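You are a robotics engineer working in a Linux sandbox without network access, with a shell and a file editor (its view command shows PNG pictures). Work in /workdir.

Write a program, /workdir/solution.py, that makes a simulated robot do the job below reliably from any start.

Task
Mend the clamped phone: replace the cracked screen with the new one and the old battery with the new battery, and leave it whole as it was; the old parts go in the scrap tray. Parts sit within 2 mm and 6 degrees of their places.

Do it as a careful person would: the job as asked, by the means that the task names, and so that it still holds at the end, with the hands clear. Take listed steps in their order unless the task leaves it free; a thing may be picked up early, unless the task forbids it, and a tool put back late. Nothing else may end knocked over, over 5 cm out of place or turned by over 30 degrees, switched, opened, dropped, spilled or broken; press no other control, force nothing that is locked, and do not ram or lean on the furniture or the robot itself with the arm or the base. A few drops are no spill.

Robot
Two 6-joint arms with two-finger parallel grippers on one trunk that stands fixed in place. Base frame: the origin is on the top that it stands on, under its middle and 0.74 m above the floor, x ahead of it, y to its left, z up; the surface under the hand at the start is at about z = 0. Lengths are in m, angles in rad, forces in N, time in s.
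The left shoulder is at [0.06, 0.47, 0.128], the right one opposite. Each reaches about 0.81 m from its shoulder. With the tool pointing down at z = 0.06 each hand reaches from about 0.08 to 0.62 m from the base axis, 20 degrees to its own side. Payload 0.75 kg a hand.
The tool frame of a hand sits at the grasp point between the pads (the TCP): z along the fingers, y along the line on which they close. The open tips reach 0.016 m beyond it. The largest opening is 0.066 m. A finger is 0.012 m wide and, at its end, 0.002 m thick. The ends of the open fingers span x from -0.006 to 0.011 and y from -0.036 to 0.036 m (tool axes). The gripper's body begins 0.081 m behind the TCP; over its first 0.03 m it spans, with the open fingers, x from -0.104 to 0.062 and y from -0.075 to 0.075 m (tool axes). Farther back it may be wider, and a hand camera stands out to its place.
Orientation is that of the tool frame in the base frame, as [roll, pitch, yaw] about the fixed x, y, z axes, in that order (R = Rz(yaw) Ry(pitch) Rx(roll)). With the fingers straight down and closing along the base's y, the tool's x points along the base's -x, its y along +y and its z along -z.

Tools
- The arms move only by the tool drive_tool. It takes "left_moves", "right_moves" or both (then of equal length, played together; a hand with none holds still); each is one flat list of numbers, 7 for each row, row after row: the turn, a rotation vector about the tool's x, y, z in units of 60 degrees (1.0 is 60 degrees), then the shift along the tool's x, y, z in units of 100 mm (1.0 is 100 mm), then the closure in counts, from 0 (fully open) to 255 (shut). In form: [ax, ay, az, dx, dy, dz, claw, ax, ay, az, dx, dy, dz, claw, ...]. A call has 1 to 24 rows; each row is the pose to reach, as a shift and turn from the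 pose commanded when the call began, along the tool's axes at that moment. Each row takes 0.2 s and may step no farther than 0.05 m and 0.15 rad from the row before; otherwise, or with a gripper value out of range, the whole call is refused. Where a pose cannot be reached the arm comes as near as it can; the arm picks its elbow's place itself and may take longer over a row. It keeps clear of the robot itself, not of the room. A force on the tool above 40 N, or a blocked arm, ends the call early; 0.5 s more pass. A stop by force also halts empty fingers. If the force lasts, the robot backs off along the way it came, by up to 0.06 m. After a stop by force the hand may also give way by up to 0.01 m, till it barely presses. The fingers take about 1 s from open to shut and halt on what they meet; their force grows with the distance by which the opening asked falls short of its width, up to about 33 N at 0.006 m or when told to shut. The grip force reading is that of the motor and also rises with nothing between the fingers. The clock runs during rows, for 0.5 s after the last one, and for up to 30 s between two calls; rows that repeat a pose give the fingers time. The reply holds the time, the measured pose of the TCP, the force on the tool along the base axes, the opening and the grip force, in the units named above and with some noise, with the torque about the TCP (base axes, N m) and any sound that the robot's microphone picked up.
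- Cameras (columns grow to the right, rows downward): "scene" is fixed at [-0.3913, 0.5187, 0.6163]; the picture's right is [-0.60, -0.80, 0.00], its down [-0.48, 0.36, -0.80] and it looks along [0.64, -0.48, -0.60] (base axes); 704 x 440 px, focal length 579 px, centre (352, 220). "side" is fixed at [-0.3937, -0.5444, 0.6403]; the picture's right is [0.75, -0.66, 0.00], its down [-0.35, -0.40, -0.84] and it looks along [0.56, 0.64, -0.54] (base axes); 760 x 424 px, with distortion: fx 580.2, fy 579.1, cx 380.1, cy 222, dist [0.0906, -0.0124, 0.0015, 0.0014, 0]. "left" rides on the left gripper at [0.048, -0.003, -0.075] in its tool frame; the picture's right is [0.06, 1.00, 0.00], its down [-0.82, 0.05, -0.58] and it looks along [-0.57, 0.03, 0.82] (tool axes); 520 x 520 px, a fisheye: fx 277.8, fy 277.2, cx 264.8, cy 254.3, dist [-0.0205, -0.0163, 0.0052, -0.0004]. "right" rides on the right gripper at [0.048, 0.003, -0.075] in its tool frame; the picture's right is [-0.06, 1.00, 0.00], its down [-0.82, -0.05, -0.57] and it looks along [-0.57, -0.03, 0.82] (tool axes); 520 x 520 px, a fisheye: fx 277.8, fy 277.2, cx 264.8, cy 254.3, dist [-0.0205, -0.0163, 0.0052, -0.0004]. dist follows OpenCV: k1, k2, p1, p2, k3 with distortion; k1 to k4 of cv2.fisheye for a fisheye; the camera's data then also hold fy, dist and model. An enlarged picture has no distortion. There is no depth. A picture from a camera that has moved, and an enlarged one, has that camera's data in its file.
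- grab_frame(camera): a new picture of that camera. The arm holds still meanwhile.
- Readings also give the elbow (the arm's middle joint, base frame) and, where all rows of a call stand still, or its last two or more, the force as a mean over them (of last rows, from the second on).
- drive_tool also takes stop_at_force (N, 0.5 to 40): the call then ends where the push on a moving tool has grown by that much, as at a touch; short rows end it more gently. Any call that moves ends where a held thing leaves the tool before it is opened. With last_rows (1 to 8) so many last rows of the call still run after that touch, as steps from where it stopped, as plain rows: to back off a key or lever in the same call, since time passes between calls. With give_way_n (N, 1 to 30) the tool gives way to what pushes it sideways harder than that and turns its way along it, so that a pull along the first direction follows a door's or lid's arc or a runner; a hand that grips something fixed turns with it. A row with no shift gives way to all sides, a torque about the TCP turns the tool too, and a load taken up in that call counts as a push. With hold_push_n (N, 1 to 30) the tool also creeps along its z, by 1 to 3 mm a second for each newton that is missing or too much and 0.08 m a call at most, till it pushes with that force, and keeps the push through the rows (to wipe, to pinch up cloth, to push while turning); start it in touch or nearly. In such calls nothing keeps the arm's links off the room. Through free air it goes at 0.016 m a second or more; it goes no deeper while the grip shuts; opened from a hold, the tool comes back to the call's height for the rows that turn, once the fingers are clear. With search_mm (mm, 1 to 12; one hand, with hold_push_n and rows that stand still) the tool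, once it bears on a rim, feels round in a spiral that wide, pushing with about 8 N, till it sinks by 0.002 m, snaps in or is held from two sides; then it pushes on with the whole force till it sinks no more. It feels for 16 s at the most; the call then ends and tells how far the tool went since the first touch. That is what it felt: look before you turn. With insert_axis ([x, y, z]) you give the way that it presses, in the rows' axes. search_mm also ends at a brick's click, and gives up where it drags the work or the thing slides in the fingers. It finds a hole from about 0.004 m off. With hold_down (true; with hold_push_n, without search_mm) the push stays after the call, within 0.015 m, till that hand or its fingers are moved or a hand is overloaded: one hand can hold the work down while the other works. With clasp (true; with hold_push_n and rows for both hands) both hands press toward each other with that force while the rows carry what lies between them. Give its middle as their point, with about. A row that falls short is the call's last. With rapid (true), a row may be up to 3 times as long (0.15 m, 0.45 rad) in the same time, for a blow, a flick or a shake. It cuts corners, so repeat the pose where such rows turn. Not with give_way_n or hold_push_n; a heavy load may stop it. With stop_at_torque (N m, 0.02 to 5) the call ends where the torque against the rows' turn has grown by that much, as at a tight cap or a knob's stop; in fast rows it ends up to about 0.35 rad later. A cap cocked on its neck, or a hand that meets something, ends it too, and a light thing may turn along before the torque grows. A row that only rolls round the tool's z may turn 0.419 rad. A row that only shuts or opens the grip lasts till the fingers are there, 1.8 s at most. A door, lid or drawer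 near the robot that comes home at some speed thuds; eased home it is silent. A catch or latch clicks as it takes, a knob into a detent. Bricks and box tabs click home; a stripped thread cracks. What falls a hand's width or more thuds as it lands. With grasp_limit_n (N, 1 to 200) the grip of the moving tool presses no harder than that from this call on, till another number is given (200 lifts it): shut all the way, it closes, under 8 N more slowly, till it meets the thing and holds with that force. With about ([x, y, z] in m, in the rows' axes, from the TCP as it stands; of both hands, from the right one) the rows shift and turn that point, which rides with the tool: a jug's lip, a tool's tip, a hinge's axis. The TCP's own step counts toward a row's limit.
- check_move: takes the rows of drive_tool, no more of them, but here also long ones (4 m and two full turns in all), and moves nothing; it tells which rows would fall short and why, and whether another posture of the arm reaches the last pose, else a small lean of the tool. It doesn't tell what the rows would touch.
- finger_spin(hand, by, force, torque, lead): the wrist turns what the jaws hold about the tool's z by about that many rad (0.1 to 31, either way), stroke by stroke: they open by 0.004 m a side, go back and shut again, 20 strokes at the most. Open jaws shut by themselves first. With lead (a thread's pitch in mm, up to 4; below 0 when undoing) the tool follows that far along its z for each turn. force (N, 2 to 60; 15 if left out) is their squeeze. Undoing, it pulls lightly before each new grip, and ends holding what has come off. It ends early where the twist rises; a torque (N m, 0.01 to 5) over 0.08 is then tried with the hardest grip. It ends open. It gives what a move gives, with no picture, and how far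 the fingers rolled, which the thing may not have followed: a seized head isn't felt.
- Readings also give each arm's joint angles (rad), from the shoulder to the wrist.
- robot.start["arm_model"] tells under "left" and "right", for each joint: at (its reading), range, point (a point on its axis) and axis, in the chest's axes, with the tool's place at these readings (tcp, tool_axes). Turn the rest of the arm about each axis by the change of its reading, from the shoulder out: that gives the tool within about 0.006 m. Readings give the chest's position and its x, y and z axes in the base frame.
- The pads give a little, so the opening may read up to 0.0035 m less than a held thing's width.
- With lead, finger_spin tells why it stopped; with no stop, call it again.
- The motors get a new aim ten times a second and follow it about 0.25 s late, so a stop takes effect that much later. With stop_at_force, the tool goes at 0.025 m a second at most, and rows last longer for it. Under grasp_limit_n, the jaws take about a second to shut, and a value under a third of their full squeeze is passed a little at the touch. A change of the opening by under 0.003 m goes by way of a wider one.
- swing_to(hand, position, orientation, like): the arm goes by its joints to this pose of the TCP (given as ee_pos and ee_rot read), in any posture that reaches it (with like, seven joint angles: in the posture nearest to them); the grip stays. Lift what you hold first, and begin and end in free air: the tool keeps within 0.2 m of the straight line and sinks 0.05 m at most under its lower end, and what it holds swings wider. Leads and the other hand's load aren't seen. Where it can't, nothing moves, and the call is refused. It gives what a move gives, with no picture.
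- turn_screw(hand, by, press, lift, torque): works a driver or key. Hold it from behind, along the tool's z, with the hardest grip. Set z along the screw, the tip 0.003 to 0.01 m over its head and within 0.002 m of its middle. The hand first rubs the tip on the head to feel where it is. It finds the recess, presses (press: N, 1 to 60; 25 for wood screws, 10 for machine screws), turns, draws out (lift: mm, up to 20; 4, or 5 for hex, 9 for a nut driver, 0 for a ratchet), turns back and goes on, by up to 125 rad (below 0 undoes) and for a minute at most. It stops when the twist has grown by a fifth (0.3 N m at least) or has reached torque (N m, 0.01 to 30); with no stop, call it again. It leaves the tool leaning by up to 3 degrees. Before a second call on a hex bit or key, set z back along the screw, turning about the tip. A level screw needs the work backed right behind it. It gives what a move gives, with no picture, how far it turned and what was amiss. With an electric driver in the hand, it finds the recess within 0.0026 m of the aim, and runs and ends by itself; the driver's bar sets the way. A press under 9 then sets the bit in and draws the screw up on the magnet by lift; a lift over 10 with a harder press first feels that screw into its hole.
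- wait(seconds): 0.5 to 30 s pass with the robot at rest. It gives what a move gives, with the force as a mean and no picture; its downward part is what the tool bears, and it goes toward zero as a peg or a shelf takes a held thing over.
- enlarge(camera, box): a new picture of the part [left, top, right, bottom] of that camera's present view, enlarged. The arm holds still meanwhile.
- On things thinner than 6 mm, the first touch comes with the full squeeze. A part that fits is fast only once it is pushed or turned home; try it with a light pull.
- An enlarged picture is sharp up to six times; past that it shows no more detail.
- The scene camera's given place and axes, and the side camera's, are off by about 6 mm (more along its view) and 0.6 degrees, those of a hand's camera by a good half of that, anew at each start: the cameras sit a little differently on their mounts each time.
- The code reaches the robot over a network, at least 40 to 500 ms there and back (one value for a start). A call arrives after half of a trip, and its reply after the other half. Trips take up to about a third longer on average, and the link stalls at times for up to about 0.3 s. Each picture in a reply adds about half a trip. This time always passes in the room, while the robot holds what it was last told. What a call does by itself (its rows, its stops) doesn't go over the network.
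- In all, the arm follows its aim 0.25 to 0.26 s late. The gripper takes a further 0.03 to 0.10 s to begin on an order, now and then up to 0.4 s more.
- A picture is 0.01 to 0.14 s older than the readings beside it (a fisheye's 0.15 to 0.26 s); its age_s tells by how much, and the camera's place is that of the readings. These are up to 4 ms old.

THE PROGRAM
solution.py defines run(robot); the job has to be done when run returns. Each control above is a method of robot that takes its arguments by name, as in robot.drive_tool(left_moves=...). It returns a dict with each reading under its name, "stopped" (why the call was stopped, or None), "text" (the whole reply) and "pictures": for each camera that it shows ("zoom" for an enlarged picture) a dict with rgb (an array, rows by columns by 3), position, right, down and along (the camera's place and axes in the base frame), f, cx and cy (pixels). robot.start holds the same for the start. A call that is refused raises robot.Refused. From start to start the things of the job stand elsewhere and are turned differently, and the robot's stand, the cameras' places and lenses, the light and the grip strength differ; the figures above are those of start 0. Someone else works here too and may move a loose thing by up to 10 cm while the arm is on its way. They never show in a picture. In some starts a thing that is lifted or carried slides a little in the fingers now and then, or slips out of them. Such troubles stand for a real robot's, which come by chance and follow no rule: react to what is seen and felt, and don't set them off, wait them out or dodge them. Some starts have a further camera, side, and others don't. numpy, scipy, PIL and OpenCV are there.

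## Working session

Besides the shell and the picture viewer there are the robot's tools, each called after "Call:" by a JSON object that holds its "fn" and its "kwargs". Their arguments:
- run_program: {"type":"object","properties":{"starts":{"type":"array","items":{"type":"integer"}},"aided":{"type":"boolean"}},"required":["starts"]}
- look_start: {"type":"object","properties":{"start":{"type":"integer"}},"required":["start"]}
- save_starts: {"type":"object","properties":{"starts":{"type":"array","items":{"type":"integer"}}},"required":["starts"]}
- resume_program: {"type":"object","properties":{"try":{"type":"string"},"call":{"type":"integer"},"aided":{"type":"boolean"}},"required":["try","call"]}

Start 0 reads:
time_s: 0.0
left_ee_pos: [0.3466, 0.2341, 0.2518]
left_ee_rot: [3.129, -0.016, 3.14]
left_contact_force: [0.8, 0.6, 0.2]
left_wrist_torque: [0.01, 0.01, -0.03]
left_opening: 0.0659
left_grasp_force: 0.0
left_joint angles: [0.688, 0.058, 0.0, 1.422, 0.002, 1.682, 0.686]
left_elbow: [0.1168, 0.4201, 0.4243]
right_ee_pos: [0.3372, -0.0994, 0.2144]
right_ee_rot: [-3.124, -0.013, -3.131]
right_contact_force: [0.0, 0.6, -0.3]
right_wrist_torque: [0.0, -0.04, 0.01]
right_opening: 0.0662
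right_grasp_force: 0.0
right_joint angles: [0.929, 0.389, 0.0, 1.077, 0.002, 1.698, 0.916]
right_elbow: [0.1595, -0.3359, 0.384]
chest position: [-0.0, 0.0, 0.1281]
chest axes: [[1.0, -0.0002, 0.0], [0.0002, 1.0, 0.0], [0.0, 0.0, 1.0]]
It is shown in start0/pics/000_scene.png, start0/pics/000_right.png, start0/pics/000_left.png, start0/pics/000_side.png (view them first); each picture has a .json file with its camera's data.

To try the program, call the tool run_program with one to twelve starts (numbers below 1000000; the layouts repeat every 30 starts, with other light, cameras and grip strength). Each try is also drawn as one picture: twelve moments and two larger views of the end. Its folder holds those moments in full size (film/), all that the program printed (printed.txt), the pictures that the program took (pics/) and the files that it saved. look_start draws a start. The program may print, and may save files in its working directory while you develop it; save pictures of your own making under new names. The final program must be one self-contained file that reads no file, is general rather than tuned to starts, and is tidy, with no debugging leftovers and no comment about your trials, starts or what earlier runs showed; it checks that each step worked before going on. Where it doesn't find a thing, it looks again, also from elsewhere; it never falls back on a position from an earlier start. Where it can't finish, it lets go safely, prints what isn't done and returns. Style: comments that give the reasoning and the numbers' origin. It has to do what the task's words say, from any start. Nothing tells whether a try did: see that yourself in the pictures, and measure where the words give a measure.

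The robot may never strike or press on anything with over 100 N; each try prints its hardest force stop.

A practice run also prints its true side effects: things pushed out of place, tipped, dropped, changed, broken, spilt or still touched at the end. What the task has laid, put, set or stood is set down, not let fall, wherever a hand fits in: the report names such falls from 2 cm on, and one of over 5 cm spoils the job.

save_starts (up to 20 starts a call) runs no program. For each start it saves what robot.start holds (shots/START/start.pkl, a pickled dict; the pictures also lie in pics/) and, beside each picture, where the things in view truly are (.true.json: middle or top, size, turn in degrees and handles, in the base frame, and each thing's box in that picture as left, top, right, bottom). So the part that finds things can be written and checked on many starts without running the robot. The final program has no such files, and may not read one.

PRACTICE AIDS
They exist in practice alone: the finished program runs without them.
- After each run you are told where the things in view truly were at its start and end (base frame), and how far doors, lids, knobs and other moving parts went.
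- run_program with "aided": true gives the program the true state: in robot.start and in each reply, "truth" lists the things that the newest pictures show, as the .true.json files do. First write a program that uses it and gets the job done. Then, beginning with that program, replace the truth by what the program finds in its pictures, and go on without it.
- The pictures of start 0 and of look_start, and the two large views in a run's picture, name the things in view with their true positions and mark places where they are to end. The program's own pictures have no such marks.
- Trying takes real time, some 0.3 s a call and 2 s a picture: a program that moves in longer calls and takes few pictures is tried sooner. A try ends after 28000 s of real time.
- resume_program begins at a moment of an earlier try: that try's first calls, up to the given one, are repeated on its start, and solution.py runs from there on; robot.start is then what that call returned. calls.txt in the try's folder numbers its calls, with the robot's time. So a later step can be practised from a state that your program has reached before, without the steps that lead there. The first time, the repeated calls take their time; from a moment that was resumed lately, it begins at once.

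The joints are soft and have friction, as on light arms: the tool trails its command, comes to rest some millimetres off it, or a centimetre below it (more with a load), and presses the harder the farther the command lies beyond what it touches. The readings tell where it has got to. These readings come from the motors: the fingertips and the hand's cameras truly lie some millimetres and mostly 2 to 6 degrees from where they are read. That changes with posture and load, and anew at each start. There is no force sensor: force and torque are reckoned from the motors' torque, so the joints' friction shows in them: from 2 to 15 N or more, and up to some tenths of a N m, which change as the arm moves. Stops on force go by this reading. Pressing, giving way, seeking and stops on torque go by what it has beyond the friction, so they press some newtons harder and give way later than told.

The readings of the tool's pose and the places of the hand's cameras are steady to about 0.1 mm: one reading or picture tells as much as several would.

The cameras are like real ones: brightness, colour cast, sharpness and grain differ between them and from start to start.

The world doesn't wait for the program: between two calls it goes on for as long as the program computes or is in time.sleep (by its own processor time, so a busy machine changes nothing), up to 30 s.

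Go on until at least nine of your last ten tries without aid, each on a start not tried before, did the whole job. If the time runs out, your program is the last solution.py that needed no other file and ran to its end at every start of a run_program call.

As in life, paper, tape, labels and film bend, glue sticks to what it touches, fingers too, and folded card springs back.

```bash
cd /workdir; ls -laR . | head -50; cat start0/pics/*.json; nproc; free -g; python3 -c "import cv2, scipy, numpy; print(cv2.__version__, scipy.__version__, numpy.__version__)"
```

```text
.:
total 16
drwxr-xr-x  4 agent agent 4096 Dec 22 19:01 .
drwxr-xr-x 22 root  root  4096 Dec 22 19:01 ..
drwxr-xr-x  2 agent agent 4096 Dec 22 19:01 pics
drwxr-xr-x  3 agent agent 4096 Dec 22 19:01 start0

./pics:
total 8
drwxr-xr-x 2 agent agent 4096 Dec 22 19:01 .
drwxr-xr-x 4 agent agent 4096 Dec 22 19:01 ..

./start0:
total 12
drwxr-xr-x 3 agent agent 4096 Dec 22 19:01 .
drwxr-xr-x 4 agent agent 4096 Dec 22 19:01 ..
drwxr-xr-x 2 agent agent 4096 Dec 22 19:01 pics

./start0/pics:
total 1552
drwxr-xr-x 2 agent agent   4096 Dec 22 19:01 .
drwxr-xr-x 3 agent agent   4096 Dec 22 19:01 ..
-rw-r--r-- 1 agent agent    275 Jan  1  1970 000_left.json
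-rw-r--r-- 1 agent agent 330859 Jan  1  1970 000_left.png
-rw-r--r-- 1 agent agent    278 Jan  1  1970 000_right.json
-rw-r--r-- 1 agent agent 310550 Jan  1  1970 000_right.png
-rw-r--r-- 1 agent agent    200 Jan  1  1970 000_scene.json
-rw-r--r-- 1 agent agent 471482 Jan  1  1970 000_scene.png
-rw-r--r-- 1 agent agent    277 Jan  1  1970 000_side.json
-rw-r--r-- 1 agent agent 443348 Jan  1  1970 000_side.png
{"position": [0.2995, 0.2296, 0.3271], "right": [-0.0555, 0.9984, 0.0117], "down": [0.826, 0.0394, 0.5623], "along": [0.5609, 0.0409, -0.8268], "f": 277.8, "cx": 264.8, "cy": 254.3, "fy": 277.2, "dist": [-0.0205, -0.0163, 0.0052, -0.0004], "model": "fisheye", "age_s": 0.193}{"position": [0.2909, -0.095, 0.2889], "right": [0.0502, 0.9985, -0.0199], "down": [0.8255, -0.0302, 0.5636], "along": [0.5622, -0.0446, -0.8258], "f": 277.8, "cx": 264.8, "cy": 254.3, "fy": 277.2, "dist": [-0.0205, -0.0163, 0.0052, -0.0004], "model": "fisheye", "age_s": 0.248}{"position": [-0.3913, 0.5187, 0.6163], "right": [-0.5985, -0.8011, 0.0], "down": [-0.4778, 0.3569, -0.8027], "along": [0.6431, -0.4804, -0.5964], "f": 579.3, "cx": 352.0, "cy": 220.0, "age_s": 0.021}{"position": [-0.3937, -0.5444, 0.6403], "right": [0.7524, -0.6587, 0.0], "down": [-0.3532, -0.4034, -0.8441], "along": [0.556, 0.6351, -0.5362], "f": 580.2, "cx": 380.1, "cy": 222.0, "fy": 579.1, "dist": [0.0906, -0.0124, 0.0015, 0.0014, 0], "model": "radial", "age_s": 0.039}2
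               total        used        free      shared  buff/cache   available
Mem:               3           0           3           0           0           3
Swap:              0           0           0
4.12.0 1.16.1 2.3.5
```

View /workdir/start0/pics/000_scene.png

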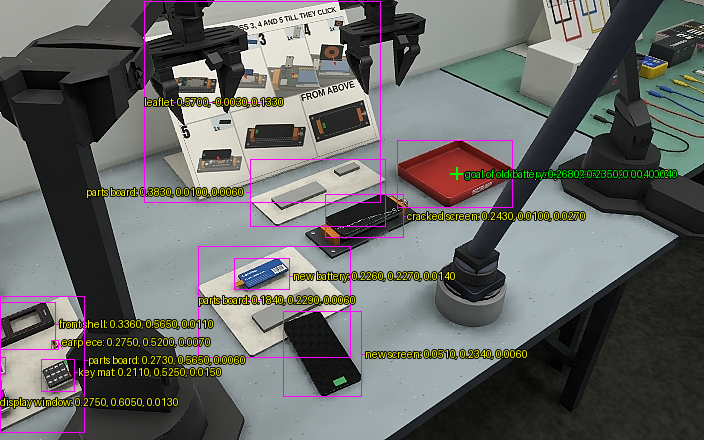

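View /workdir/start0/pics/000_right.png

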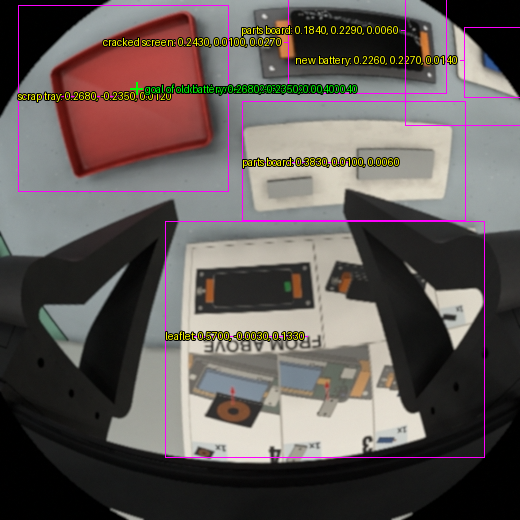

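View /workdir/start0/pics/000_left.png

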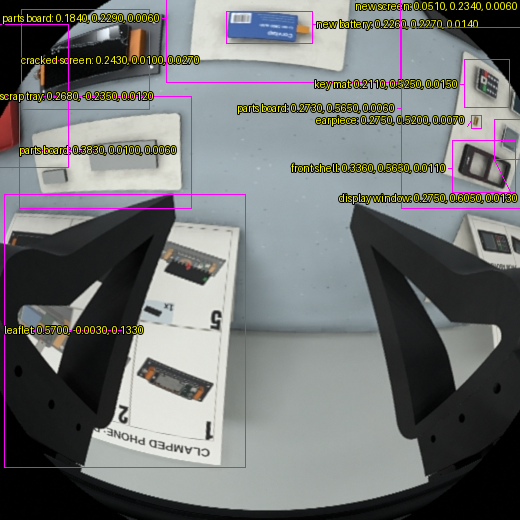

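View /workdir/start0/pics/000_side.png

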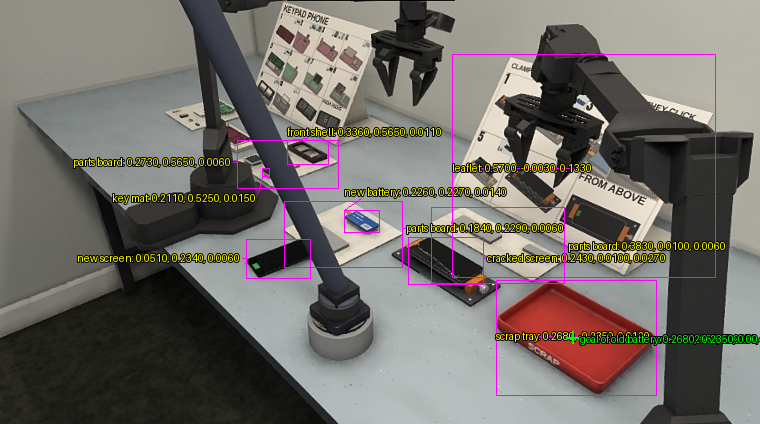

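Call:
{"fn": "save_starts", "kwargs": {"starts": [0,1,2,3,4,5,6,7,8,9,10,11,12,13,14,15,16,17,18,19]}}

```text
shots/0: start.pkl, pics/000_scene.true.json, pics/000_right.true.json, pics/000_left.true.json, pics/000_side.true.json
shots/1: start.pkl, pics/000_scene.true.json, pics/000_right.true.json, pics/000_left.true.json, pics/000_side.true.json
shots/2: start.pkl, pics/000_scene.true.json, pics/000_right.true.json, pics/000_left.true.json, pics/000_side.true.json
shots/3: start.pkl, pics/000_scene.true.json, pics/000_right.true.json, pics/000_left.true.json, pics/000_side.true.json
shots/4: start.pkl, pics/000_scene.true.json, pics/000_right.true.json, pics/000_left.true.json, pics/000_side.true.json
shots/5: start.pkl, pics/000_scene.true.json, pics/000_right.true.json, pics/000_left.true.json, pics/000_side.true.json
shots/6: start.pkl, pics/000_scene.true.json, pics/000_right.true.json, pics/000_left.true.json, pics/000_side.true.json
shots/7: start.pkl, pics/000_scene.true.json, pics/000_right.true.json, pics/000_left.true.json, pics/000_side.true.json
shots/8: start.pkl, pics/000_scene.true.json, pics/000_right.true.json, pics/000_left.true.json, pics/000_side.true.json
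shots/9: start.pkl, pics/000_scene.true.json, pics/000_right.true.json, pics/000_left.true.json, pics/000_side.true.json
shots/10: start.pkl, pics/000_scene.true.json, pics/000_right.true.json, pics/000_left.true.json, pics/000_side.true.json
shots/11: start.pkl, pics/000_scene.true.json, pics/000_right.true.json, pics/000_left.true.json, pics/000_side.true.json
shots/12: start.pkl, pics/000_scene.true.json, pics/000_right.true.json, pics/000_left.true.json, pics/000_side.true.json
shots/13: start.pkl, pics/000_scene.true.json, pics/000_right.true.json, pics/000_left.true.json, pics/000_side.true.json
shots/14: start.pkl, pics/000_scene.true.json, pics/000_right.true.json, pics/000_left.true.json, pics/000_side.true.json
shots/15: start.pkl, pics/000_scene.true.json, pics/000_right.true.json, pics/000_left.true.json, pics/000_side.true.json
shots/16: start.pkl, pics/000_scene.true.json, pics/000_right.true.json, pics/000_left.true.json, pics/000_side.true.json
shots/17: start.pkl, pics/000_scene.true.json, pics/000_right.true.json, pics/000_left.true.json, pics/000_side.true.json
shots/18: start.pkl, pics/000_scene.true.json, pics/000_right.true.json, pics/000_left.true.json, pics/000_side.true.json
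shots/19: start.pkl, pics/000_scene.true.json, pics/000_right.true.json, pics/000_left.true.json, pics/000_side.true.json
```

Call:
{"fn": "look_start", "kwargs": {"start": 1}}

```text
time_s: 0.0
left_ee_pos: [0.2801, 0.2167, 0.3174]
left_ee_rot: [3.129, -0.014, 3.138]
left_contact_force: [0.2, -0.5, 0.6]
left_wrist_torque: [0.01, -0.01, -0.03]
left_opening: 0.0659
left_grasp_force: 0.0
left_joint angles: [0.855, -0.024, 0.0, 1.299, 0.002, 1.887, 0.852]
left_elbow: [0.0957, 0.4289, 0.4286]
right_ee_pos: [0.3479, -0.046, 0.2136]
right_ee_rot: [-3.12, -0.014, -3.133]
right_contact_force: [-0.9, -0.2, -0.5]
right_wrist_torque: [0.02, -0.03, -0.02]
right_opening: 0.0658
right_grasp_force: 0.1
right_joint angles: [0.974, 0.651, 0.0, 0.641, 0.002, 1.876, 0.963]
right_elbow: [0.1898, -0.2798, 0.3286]
chest position: [-0.0003, 0.0001, 0.128]
chest axes: [[1.0, -0.0002, 0.0], [0.0002, 1.0, 0.0], [0.0, 0.0, 1.0]]
pictures: runs/002_start1/pics/000_scene.png, runs/002_start1/pics/000_right.png, runs/002_start1/pics/000_left.png, runs/002_start1/pics/000_side.png
```

```bash
cd /workdir; cat shots/0/pics/000_scene.true.json; echo; cat shots/0/pics/000_right.true.json; echo; ls shots/0/pics; python3 -c "
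import pickle
d=pickle.load(open('shots/0/start.pkl','rb'))
for k,v in d.items():
    if k=='pictures':
        for c,p in v.items():
            print(c,{a:(b.shape if a=='rgb' else b) for a,b in p.items()})
    else: print(k,':',v)
"
```

```text
{"time_s": 0.0, "things": [{"name": "new battery", "centre": [0.226, 0.227, 0.014], "size": [0.085, 0.034, 0.004], "yaw": -90.0, "tilt": 0, "foot_top_z": [0.012, 0.016], "box": [234, 258, 289, 289]}, {"name": "new screen", "centre": [0.051, 0.234, 0.006], "size": [0.132, 0.06, 0.005], "yaw": -9.0, "tilt": 2, "foot_top_z": [0.0, 0.011], "box": [283, 311, 361, 396]}, {"name": "cracked screen", "centre": [0.243, 0.01, 0.027], "size": [0.132, 0.06, 0.005], "yaw": -90.0, "tilt": 0, "foot_top_z": [0.024, 0.03], "box": [325, 194, 403, 237]}, {"name": "scrap", "top": [0.268, -0.235, 0.004], "size": [0.174, 0.144], "yaw": -90.0}, {"name": "parts board", "centre": [0.383, 0.01, 0.006], "size": [0.25, 0.1, 0.012], "yaw": -90.0, "tilt": 0, "foot_top_z": [0.0, 0.012], "box": [250, 159, 385, 226]}, {"name": "scrap tray", "centre": [0.268, -0.235, 0.012], "size": [0.18, 0.15, 0.024], "yaw": -90.0, "tilt": 0, "foot_top_z": [0.0, 0.024], "box": [397, 140, 512, 207]}, {"name": "leaflet", "centre": [0.57, -0.003, 0.133], "size": [0.42, 0.193, 0.265], "yaw": -92.0, "tilt": 0, "foot_top_z": [0.0, 0.265], "box": [144, 1, 380, 202]}, {"name": "parts board", "centre": [0.184, 0.229, 0.006], "size": [0.17, 0.17, 0.012], "yaw": -90.0, "tilt": 0, "foot_top_z": [0.0, 0.012], "box": [198, 246, 350, 357]}, {"name": "earpiece", "centre": [0.275, 0.52, 0.007], "size": [0.006, 0.014, 0.004], "yaw": -90.0, "tilt": 0, "foot_top_z": [0.005, 0.009], "box": [51, 340, 58, 349]}, {"name": "key mat", "centre": [0.211, 0.525, 0.015], "size": [0.043, 0.037, 0.007], "yaw":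 -90.0, "tilt": 0, "foot_top_z": [0.012, 0.019], "box": [41, 359, 74, 391]}, {"name": "front shell", "centre": [0.336, 0.565, 0.011], "size": [0.112, 0.047, 0.011], "yaw": -90.0, "tilt": 0, "foot_top_z": [0.005, 0.016], "box": [0, 302, 55, 349]}, {"name": "parts board", "centre": [0.273, 0.565, 0.006], "size": [0.17, 0.19, 0.012], "yaw": -90.0, "tilt": 0, "foot_top_z": [0.0, 0.012], "box": [0, 296, 84, 432]}, {"name": "display window", "centre": [0.275, 0.605, 0.013], "size": [0.044, 0.038, 0.002], "yaw": -90.0, "tilt": 0, "foot_top_z": [0.012, 0.014], "box": [0, 357, 5, 374]}]}
{"time_s": 0.0, "things": [{"name": "new battery", "centre": [0.226, 0.227, 0.014], "size": [0.085, 0.034, 0.004], "yaw": -90.0, "tilt": 0, "foot_top_z": [0.012, 0.016], "box": [464, 27, 535, 97]}, {"name": "new screen", "centre": [0.051, 0.234, 0.006], "size": [0.132, 0.06, 0.005], "yaw": -9.0, "tilt": 2, "foot_top_z": [0.0, 0.011]}, {"name": "cracked screen", "centre": [0.243, 0.01, 0.027], "size": [0.132, 0.06, 0.005], "yaw": -90.0, "tilt": 0, "foot_top_z": [0.024, 0.03], "box": [288, -3, 446, 93]}, {"name": "scrap", "top": [0.268, -0.235, 0.004], "size": [0.174, 0.144], "yaw": -90.0}, {"name": "parts board", "centre": [0.383, 0.01, 0.006], "size": [0.25, 0.1, 0.012], "yaw": -90.0, "tilt": 0, "foot_top_z": [0.0, 0.012], "box": [242, 101, 465, 220]}, {"name": "scrap tray", "centre": [0.268, -0.235, 0.012], "size": [0.18, 0.15, 0.024], "yaw": -90.0, "tilt": 0, "foot_top_z": [0.0, 0.024], "box": [18, 5, 228, 191]}, {"name": "leaflet", "centre": [0.57, -0.003, 0.133], "size": [0.42, 0.193, 0.265], "yaw": -92.0, "tilt": 0, "foot_top_z": [0.0, 0.265], "box": [165, 221, 484, 457]}, {"name": "parts board", "centre": [0.184, 0.229, 0.006], "size": [0.17, 0.17, 0.012], "yaw": -90.0, "tilt": 0, "foot_top_z":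 [0.0, 0.012], "box": [405, -23, 546, 125]}, {"name": "earpiece", "centre": [0.275, 0.52, 0.007], "size": [0.006, 0.014, 0.004], "yaw": -90.0, "tilt": 0, "foot_top_z": [0.005, 0.009]}, {"name": "key mat", "centre": [0.211, 0.525, 0.015], "size": [0.043, 0.037, 0.007], "yaw": -90.0, "tilt": 0, "foot_top_z": [0.012, 0.019]}, {"name": "front shell", "centre": [0.336, 0.565, 0.011], "size": [0.112, 0.047, 0.011], "yaw": -90.0, "tilt": 0, "foot_top_z": [0.005, 0.016]}, {"name": "parts board", "centre": [0.273, 0.565, 0.006], "size": [0.17, 0.19, 0.012], "yaw": -90.0, "tilt": 0, "foot_top_z": [0.0, 0.012]}, {"name": "display window", "centre": [0.275, 0.605, 0.013], "size": [0.044, 0.038, 0.002], "yaw": -90.0, "tilt": 0, "foot_top_z": [0.012, 0.014]}]}
000_left.json
000_left.png
000_left.true.json
000_right.json
000_right.png
000_right.true.json
000_scene.json
000_scene.png
000_scene.true.json
000_side.json
000_side.png
000_side.true.json
stopped : None
text : time_s: 0.0
left_ee_pos: [0.3466, 0.2341, 0.2518]
left_ee_rot: [3.129, -0.016, 3.14]
left_contact_force: [0.8, 0.6, 0.2]
left_wrist_torque: [0.01, 0.01, -0.03]
left_opening: 0.0659
left_grasp_force: 0.0
left_joint angles: [0.688, 0.058, 0.0, 1.422, 0.002, 1.682, 0.686]
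left_elbow: [0.1168, 0.4201, 0.4243]
right_ee_pos: [0.3372, -0.0994, 0.2144]
right_ee_rot: [-3.124, -0.013, -3.131]
right_contact_force: [0.0, 0.6, -0.3]
right_wrist_torque: [0.0, -0.04, 0.01]
right_opening: 0.0662
right_grasp_force: 0.0
right_joint angles: [0.929, 0.389, 0.0, 1.077, 0.002, 1.698, 0.916]
right_elbow: [0.1595, -0.3359, 0.384]
chest position: [-0.0, 0.0, 0.1281]
chest axes: [[1.0, -0.0002, 0.0], [0.0002, 1.0, 0.0], [0.0, 0.0, 1.0]]
time_s : 0.0
left_ee_pos : [0.3466, 0.2341, 0.2518]
left_ee_rot : [3.129, -0.016, 3.14]
left_contact_force : [0.8, 0.6, 0.2]
left_wrist_torque : [0.01, 0.01, -0.03]
left_opening : 0.0659
left_grasp_force : 0.0
left_joint angles : [0.688, 0.058, 0.0, 1.422, 0.002, 1.682, 0.686]
left_elbow : [0.1168, 0.4201, 0.4243]
right_ee_pos : [0.3372, -0.0994, 0.2144]
right_ee_rot : [-3.124, -0.013, -3.131]
right_contact_force : [0.0, 0.6, -0.3]
right_wrist_torque : [0.0, -0.04, 0.01]
right_opening : 0.0662
right_grasp_force : 0.0
right_joint angles : [0.929, 0.389, 0.0, 1.077, 0.002, 1.698, 0.916]
right_elbow : [0.1595, -0.3359, 0.384]
chest position : [-0.0, 0.0, 0.1281]
chest axes : [[1.0, -0.0002, 0.0], [0.0002, 1.0, 0.0], [0.0, 0.0, 1.0]]
scene {'position': array([-0.3913,  0.5187,  0.6163]), 'right': array([-0.5985, -0.8011,  0.    ]), 'down': array([-0.4778,  0.3569, -0.8027]), 'along': array([ 0.6431, -0.4804, -0.5964]), 'f': 579.3, 'cx': 352.0, 'cy': 220.0, 'age_s': 0.021, 'rgb': (440, 704, 3)}
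right {'position': array([ 0.2909, -0.095 ,  0.2889]), 'right': array([ 0.0502,  0.9985, -0.0199]), 'down': array([ 0.8255, -0.0302,  0.5636]), 'along': array([ 0.5622, -0.0446, -0.8258]), 'f': 277.8, 'cx': 264.8, 'cy': 254.3, 'fy': 277.2, 'dist': array([-0.0205, -0.0163,  0.0052, -0.0004]), 'model': 'fisheye', 'age_s': 0.248, 'rgb': (520, 520, 3)}
left {'position': array([0.2995, 0.2296, 0.3271]), 'right': array([-0.0555,  0.9984,  0.0117]), 'down': array([0.826 , 0.0394, 0.5623]), 'along': array([ 0.5609,  0.0409, -0.8268]), 'f': 277.8, 'cx': 264.8, 'cy': 254.3, 'fy': 277.2, 'dist': array([-0.0205, -0.0163,  0.0052, -0.0004]), 'model': 'fisheye', 'age_s': 0.193, 'rgb': (520, 520, 3)}
side {'position': array([-0.3937, -0.5444,  0.6403]), 'right': array([ 0.7524, -0.6587,  0.    ]), 'down': array([-0.3532, -0.4034, -0.8441]), 'along': array([ 0.556 ,  0.6351, -0.5362]), 'f': 580.2, 'cx': 380.1, 'cy': 222.0, 'fy': 579.1, 'dist': array([ 0.0906, -0.0124,  0.0015,  0.0014,  0.    ]), 'model': 'radial', 'age_s': 0.039, 'rgb': (424, 760, 3)}
arm_model : {'left': {'at': [0.68836, 0.0569, 0.0, 1.42279, 0.00087, 1.68215, 0.68574], 'range': [[-3.05433, 3.05433], [-1.81514, 1.22173], [0.0, 0.0], [0.03491, 3.10669], [-3.05433, 3.05433], [-1.8326, 2.19911], [-3.05433, 3.05433]], 'point': [[0.06, 0.47, -0.048], [0.06, 0.47, 0.0], [0.06, 0.47, 0.0], [0.1191, 0.4214, 0.2962], [0.2729, 0.2949, 0.3144], [0.3498, 0.2316, 0.3235], [0.3481, 0.2329, 0.2188]], 'axis': [[0.0, 0.0, -1.0], [0.6353, 0.7723, 0.0], [0.0, 0.0, 0.0], [0.6353, 0.7723, 0.0], [-0.7691, 0.6327, -0.0911], [0.6354, 0.7722, -0.0009], [0.0162, -0.0121, 0.9998]], 'slides': [False, False, False, False, False, False, False], 'tcp': [0.3466, 0.234, 0.1238], 'tool_axes': [[-0.9999, 0.0019, 0.0154], [0.0021, 0.9999, 0.0121], [-0.0154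, 0.0121, -0.9998]]}, 'right': {'at': [0.92799, 0.39008, 0.0, 1.07634, 0.00122, 1.69838, 0.91612], 'range': [[-3.05433, 3.05433], [-1.81514, 1.22173], [0.0, 0.0], [0.03491, 3.10669], [-3.05433, 3.05433], [-1.8326, 2.19911], [-3.05433, 3.05433]], 'point': [[0.06, -0.47, -0.048], [0.06, -0.47, 0.0], [0.06, -0.47, 0.0], [0.1614, -0.3346, 0.2549], [0.2806, -0.1754, 0.2757], [0.3402, -0.0958, 0.2861], [0.3387, -0.0976, 0.1814]], 'axis': [[0.0, 0.0, 1.0], [-0.8005, 0.5994, 0.0], [0.0, 0.0, 0.0], [-0.8005, 0.5994, 0.0], [0.5961, 0.7961, 0.1042], [-0.8005, 0.5993, 0.0011], [-0.0148, -0.0179, -0.9997]], 'slides': [False, False, False, False, False, False, False], 'tcp': [0.3373, -0.0993, 0.0864], 'tool_axes': [[-0.9998, -0.0111, 0.0142], [-0.0113, 0.9998, -0.0177], [-0.014, -0.0179, -0.9997]]}}
```

View /workdir/runs/002_start1/pics/000_scene.png

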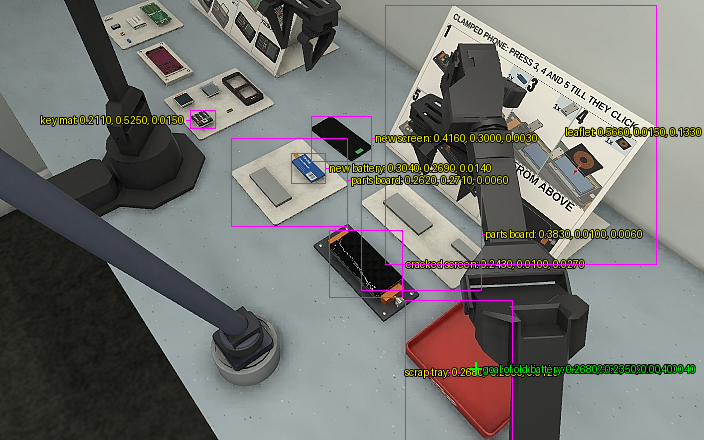

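Call:
{"fn": "save_starts", "kwargs": {"starts": [20,21,22,23,24,25,26,27,28,29,30,31,32,33]}}

```text
shots/20: start.pkl, pics/000_scene.true.json, pics/000_right.true.json, pics/000_left.true.json, pics/000_side.true.json
shots/21: start.pkl, pics/000_scene.true.json, pics/000_right.true.json, pics/000_left.true.json, pics/000_side.true.json
shots/22: start.pkl, pics/000_scene.true.json, pics/000_right.true.json, pics/000_left.true.json, pics/000_side.true.json
shots/23: start.pkl, pics/000_scene.true.json, pics/000_right.true.json, pics/000_left.true.json, pics/000_side.true.json
shots/24: start.pkl, pics/000_scene.true.json, pics/000_right.true.json, pics/000_left.true.json, pics/000_side.true.json
shots/25: start.pkl, pics/000_scene.true.json, pics/000_right.true.json, pics/000_left.true.json, pics/000_side.true.json
shots/26: start.pkl, pics/000_scene.true.json, pics/000_right.true.json, pics/000_left.true.json, pics/000_side.true.json
shots/27: start.pkl, pics/000_scene.true.json, pics/000_right.true.json, pics/000_left.true.json, pics/000_side.true.json
shots/28: start.pkl, pics/000_scene.true.json, pics/000_right.true.json, pics/000_left.true.json, pics/000_side.true.json
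shots/29: start.pkl, pics/000_scene.true.json, pics/000_right.true.json, pics/000_left.true.json, pics/000_side.true.json
shots/30: start.pkl, pics/000_scene.true.json, pics/000_right.true.json, pics/000_left.true.json, pics/000_side.true.json
shots/31: start.pkl, pics/000_scene.true.json, pics/000_right.true.json, pics/000_left.true.json, pics/000_side.true.json
shots/32: start.pkl, pics/000_scene.true.json, pics/000_right.true.json, pics/000_left.true.json, pics/000_side.true.json
shots/33: start.pkl, pics/000_scene.true.json, pics/000_right.true.json, pics/000_left.true.json, pics/000_side.true.json
```

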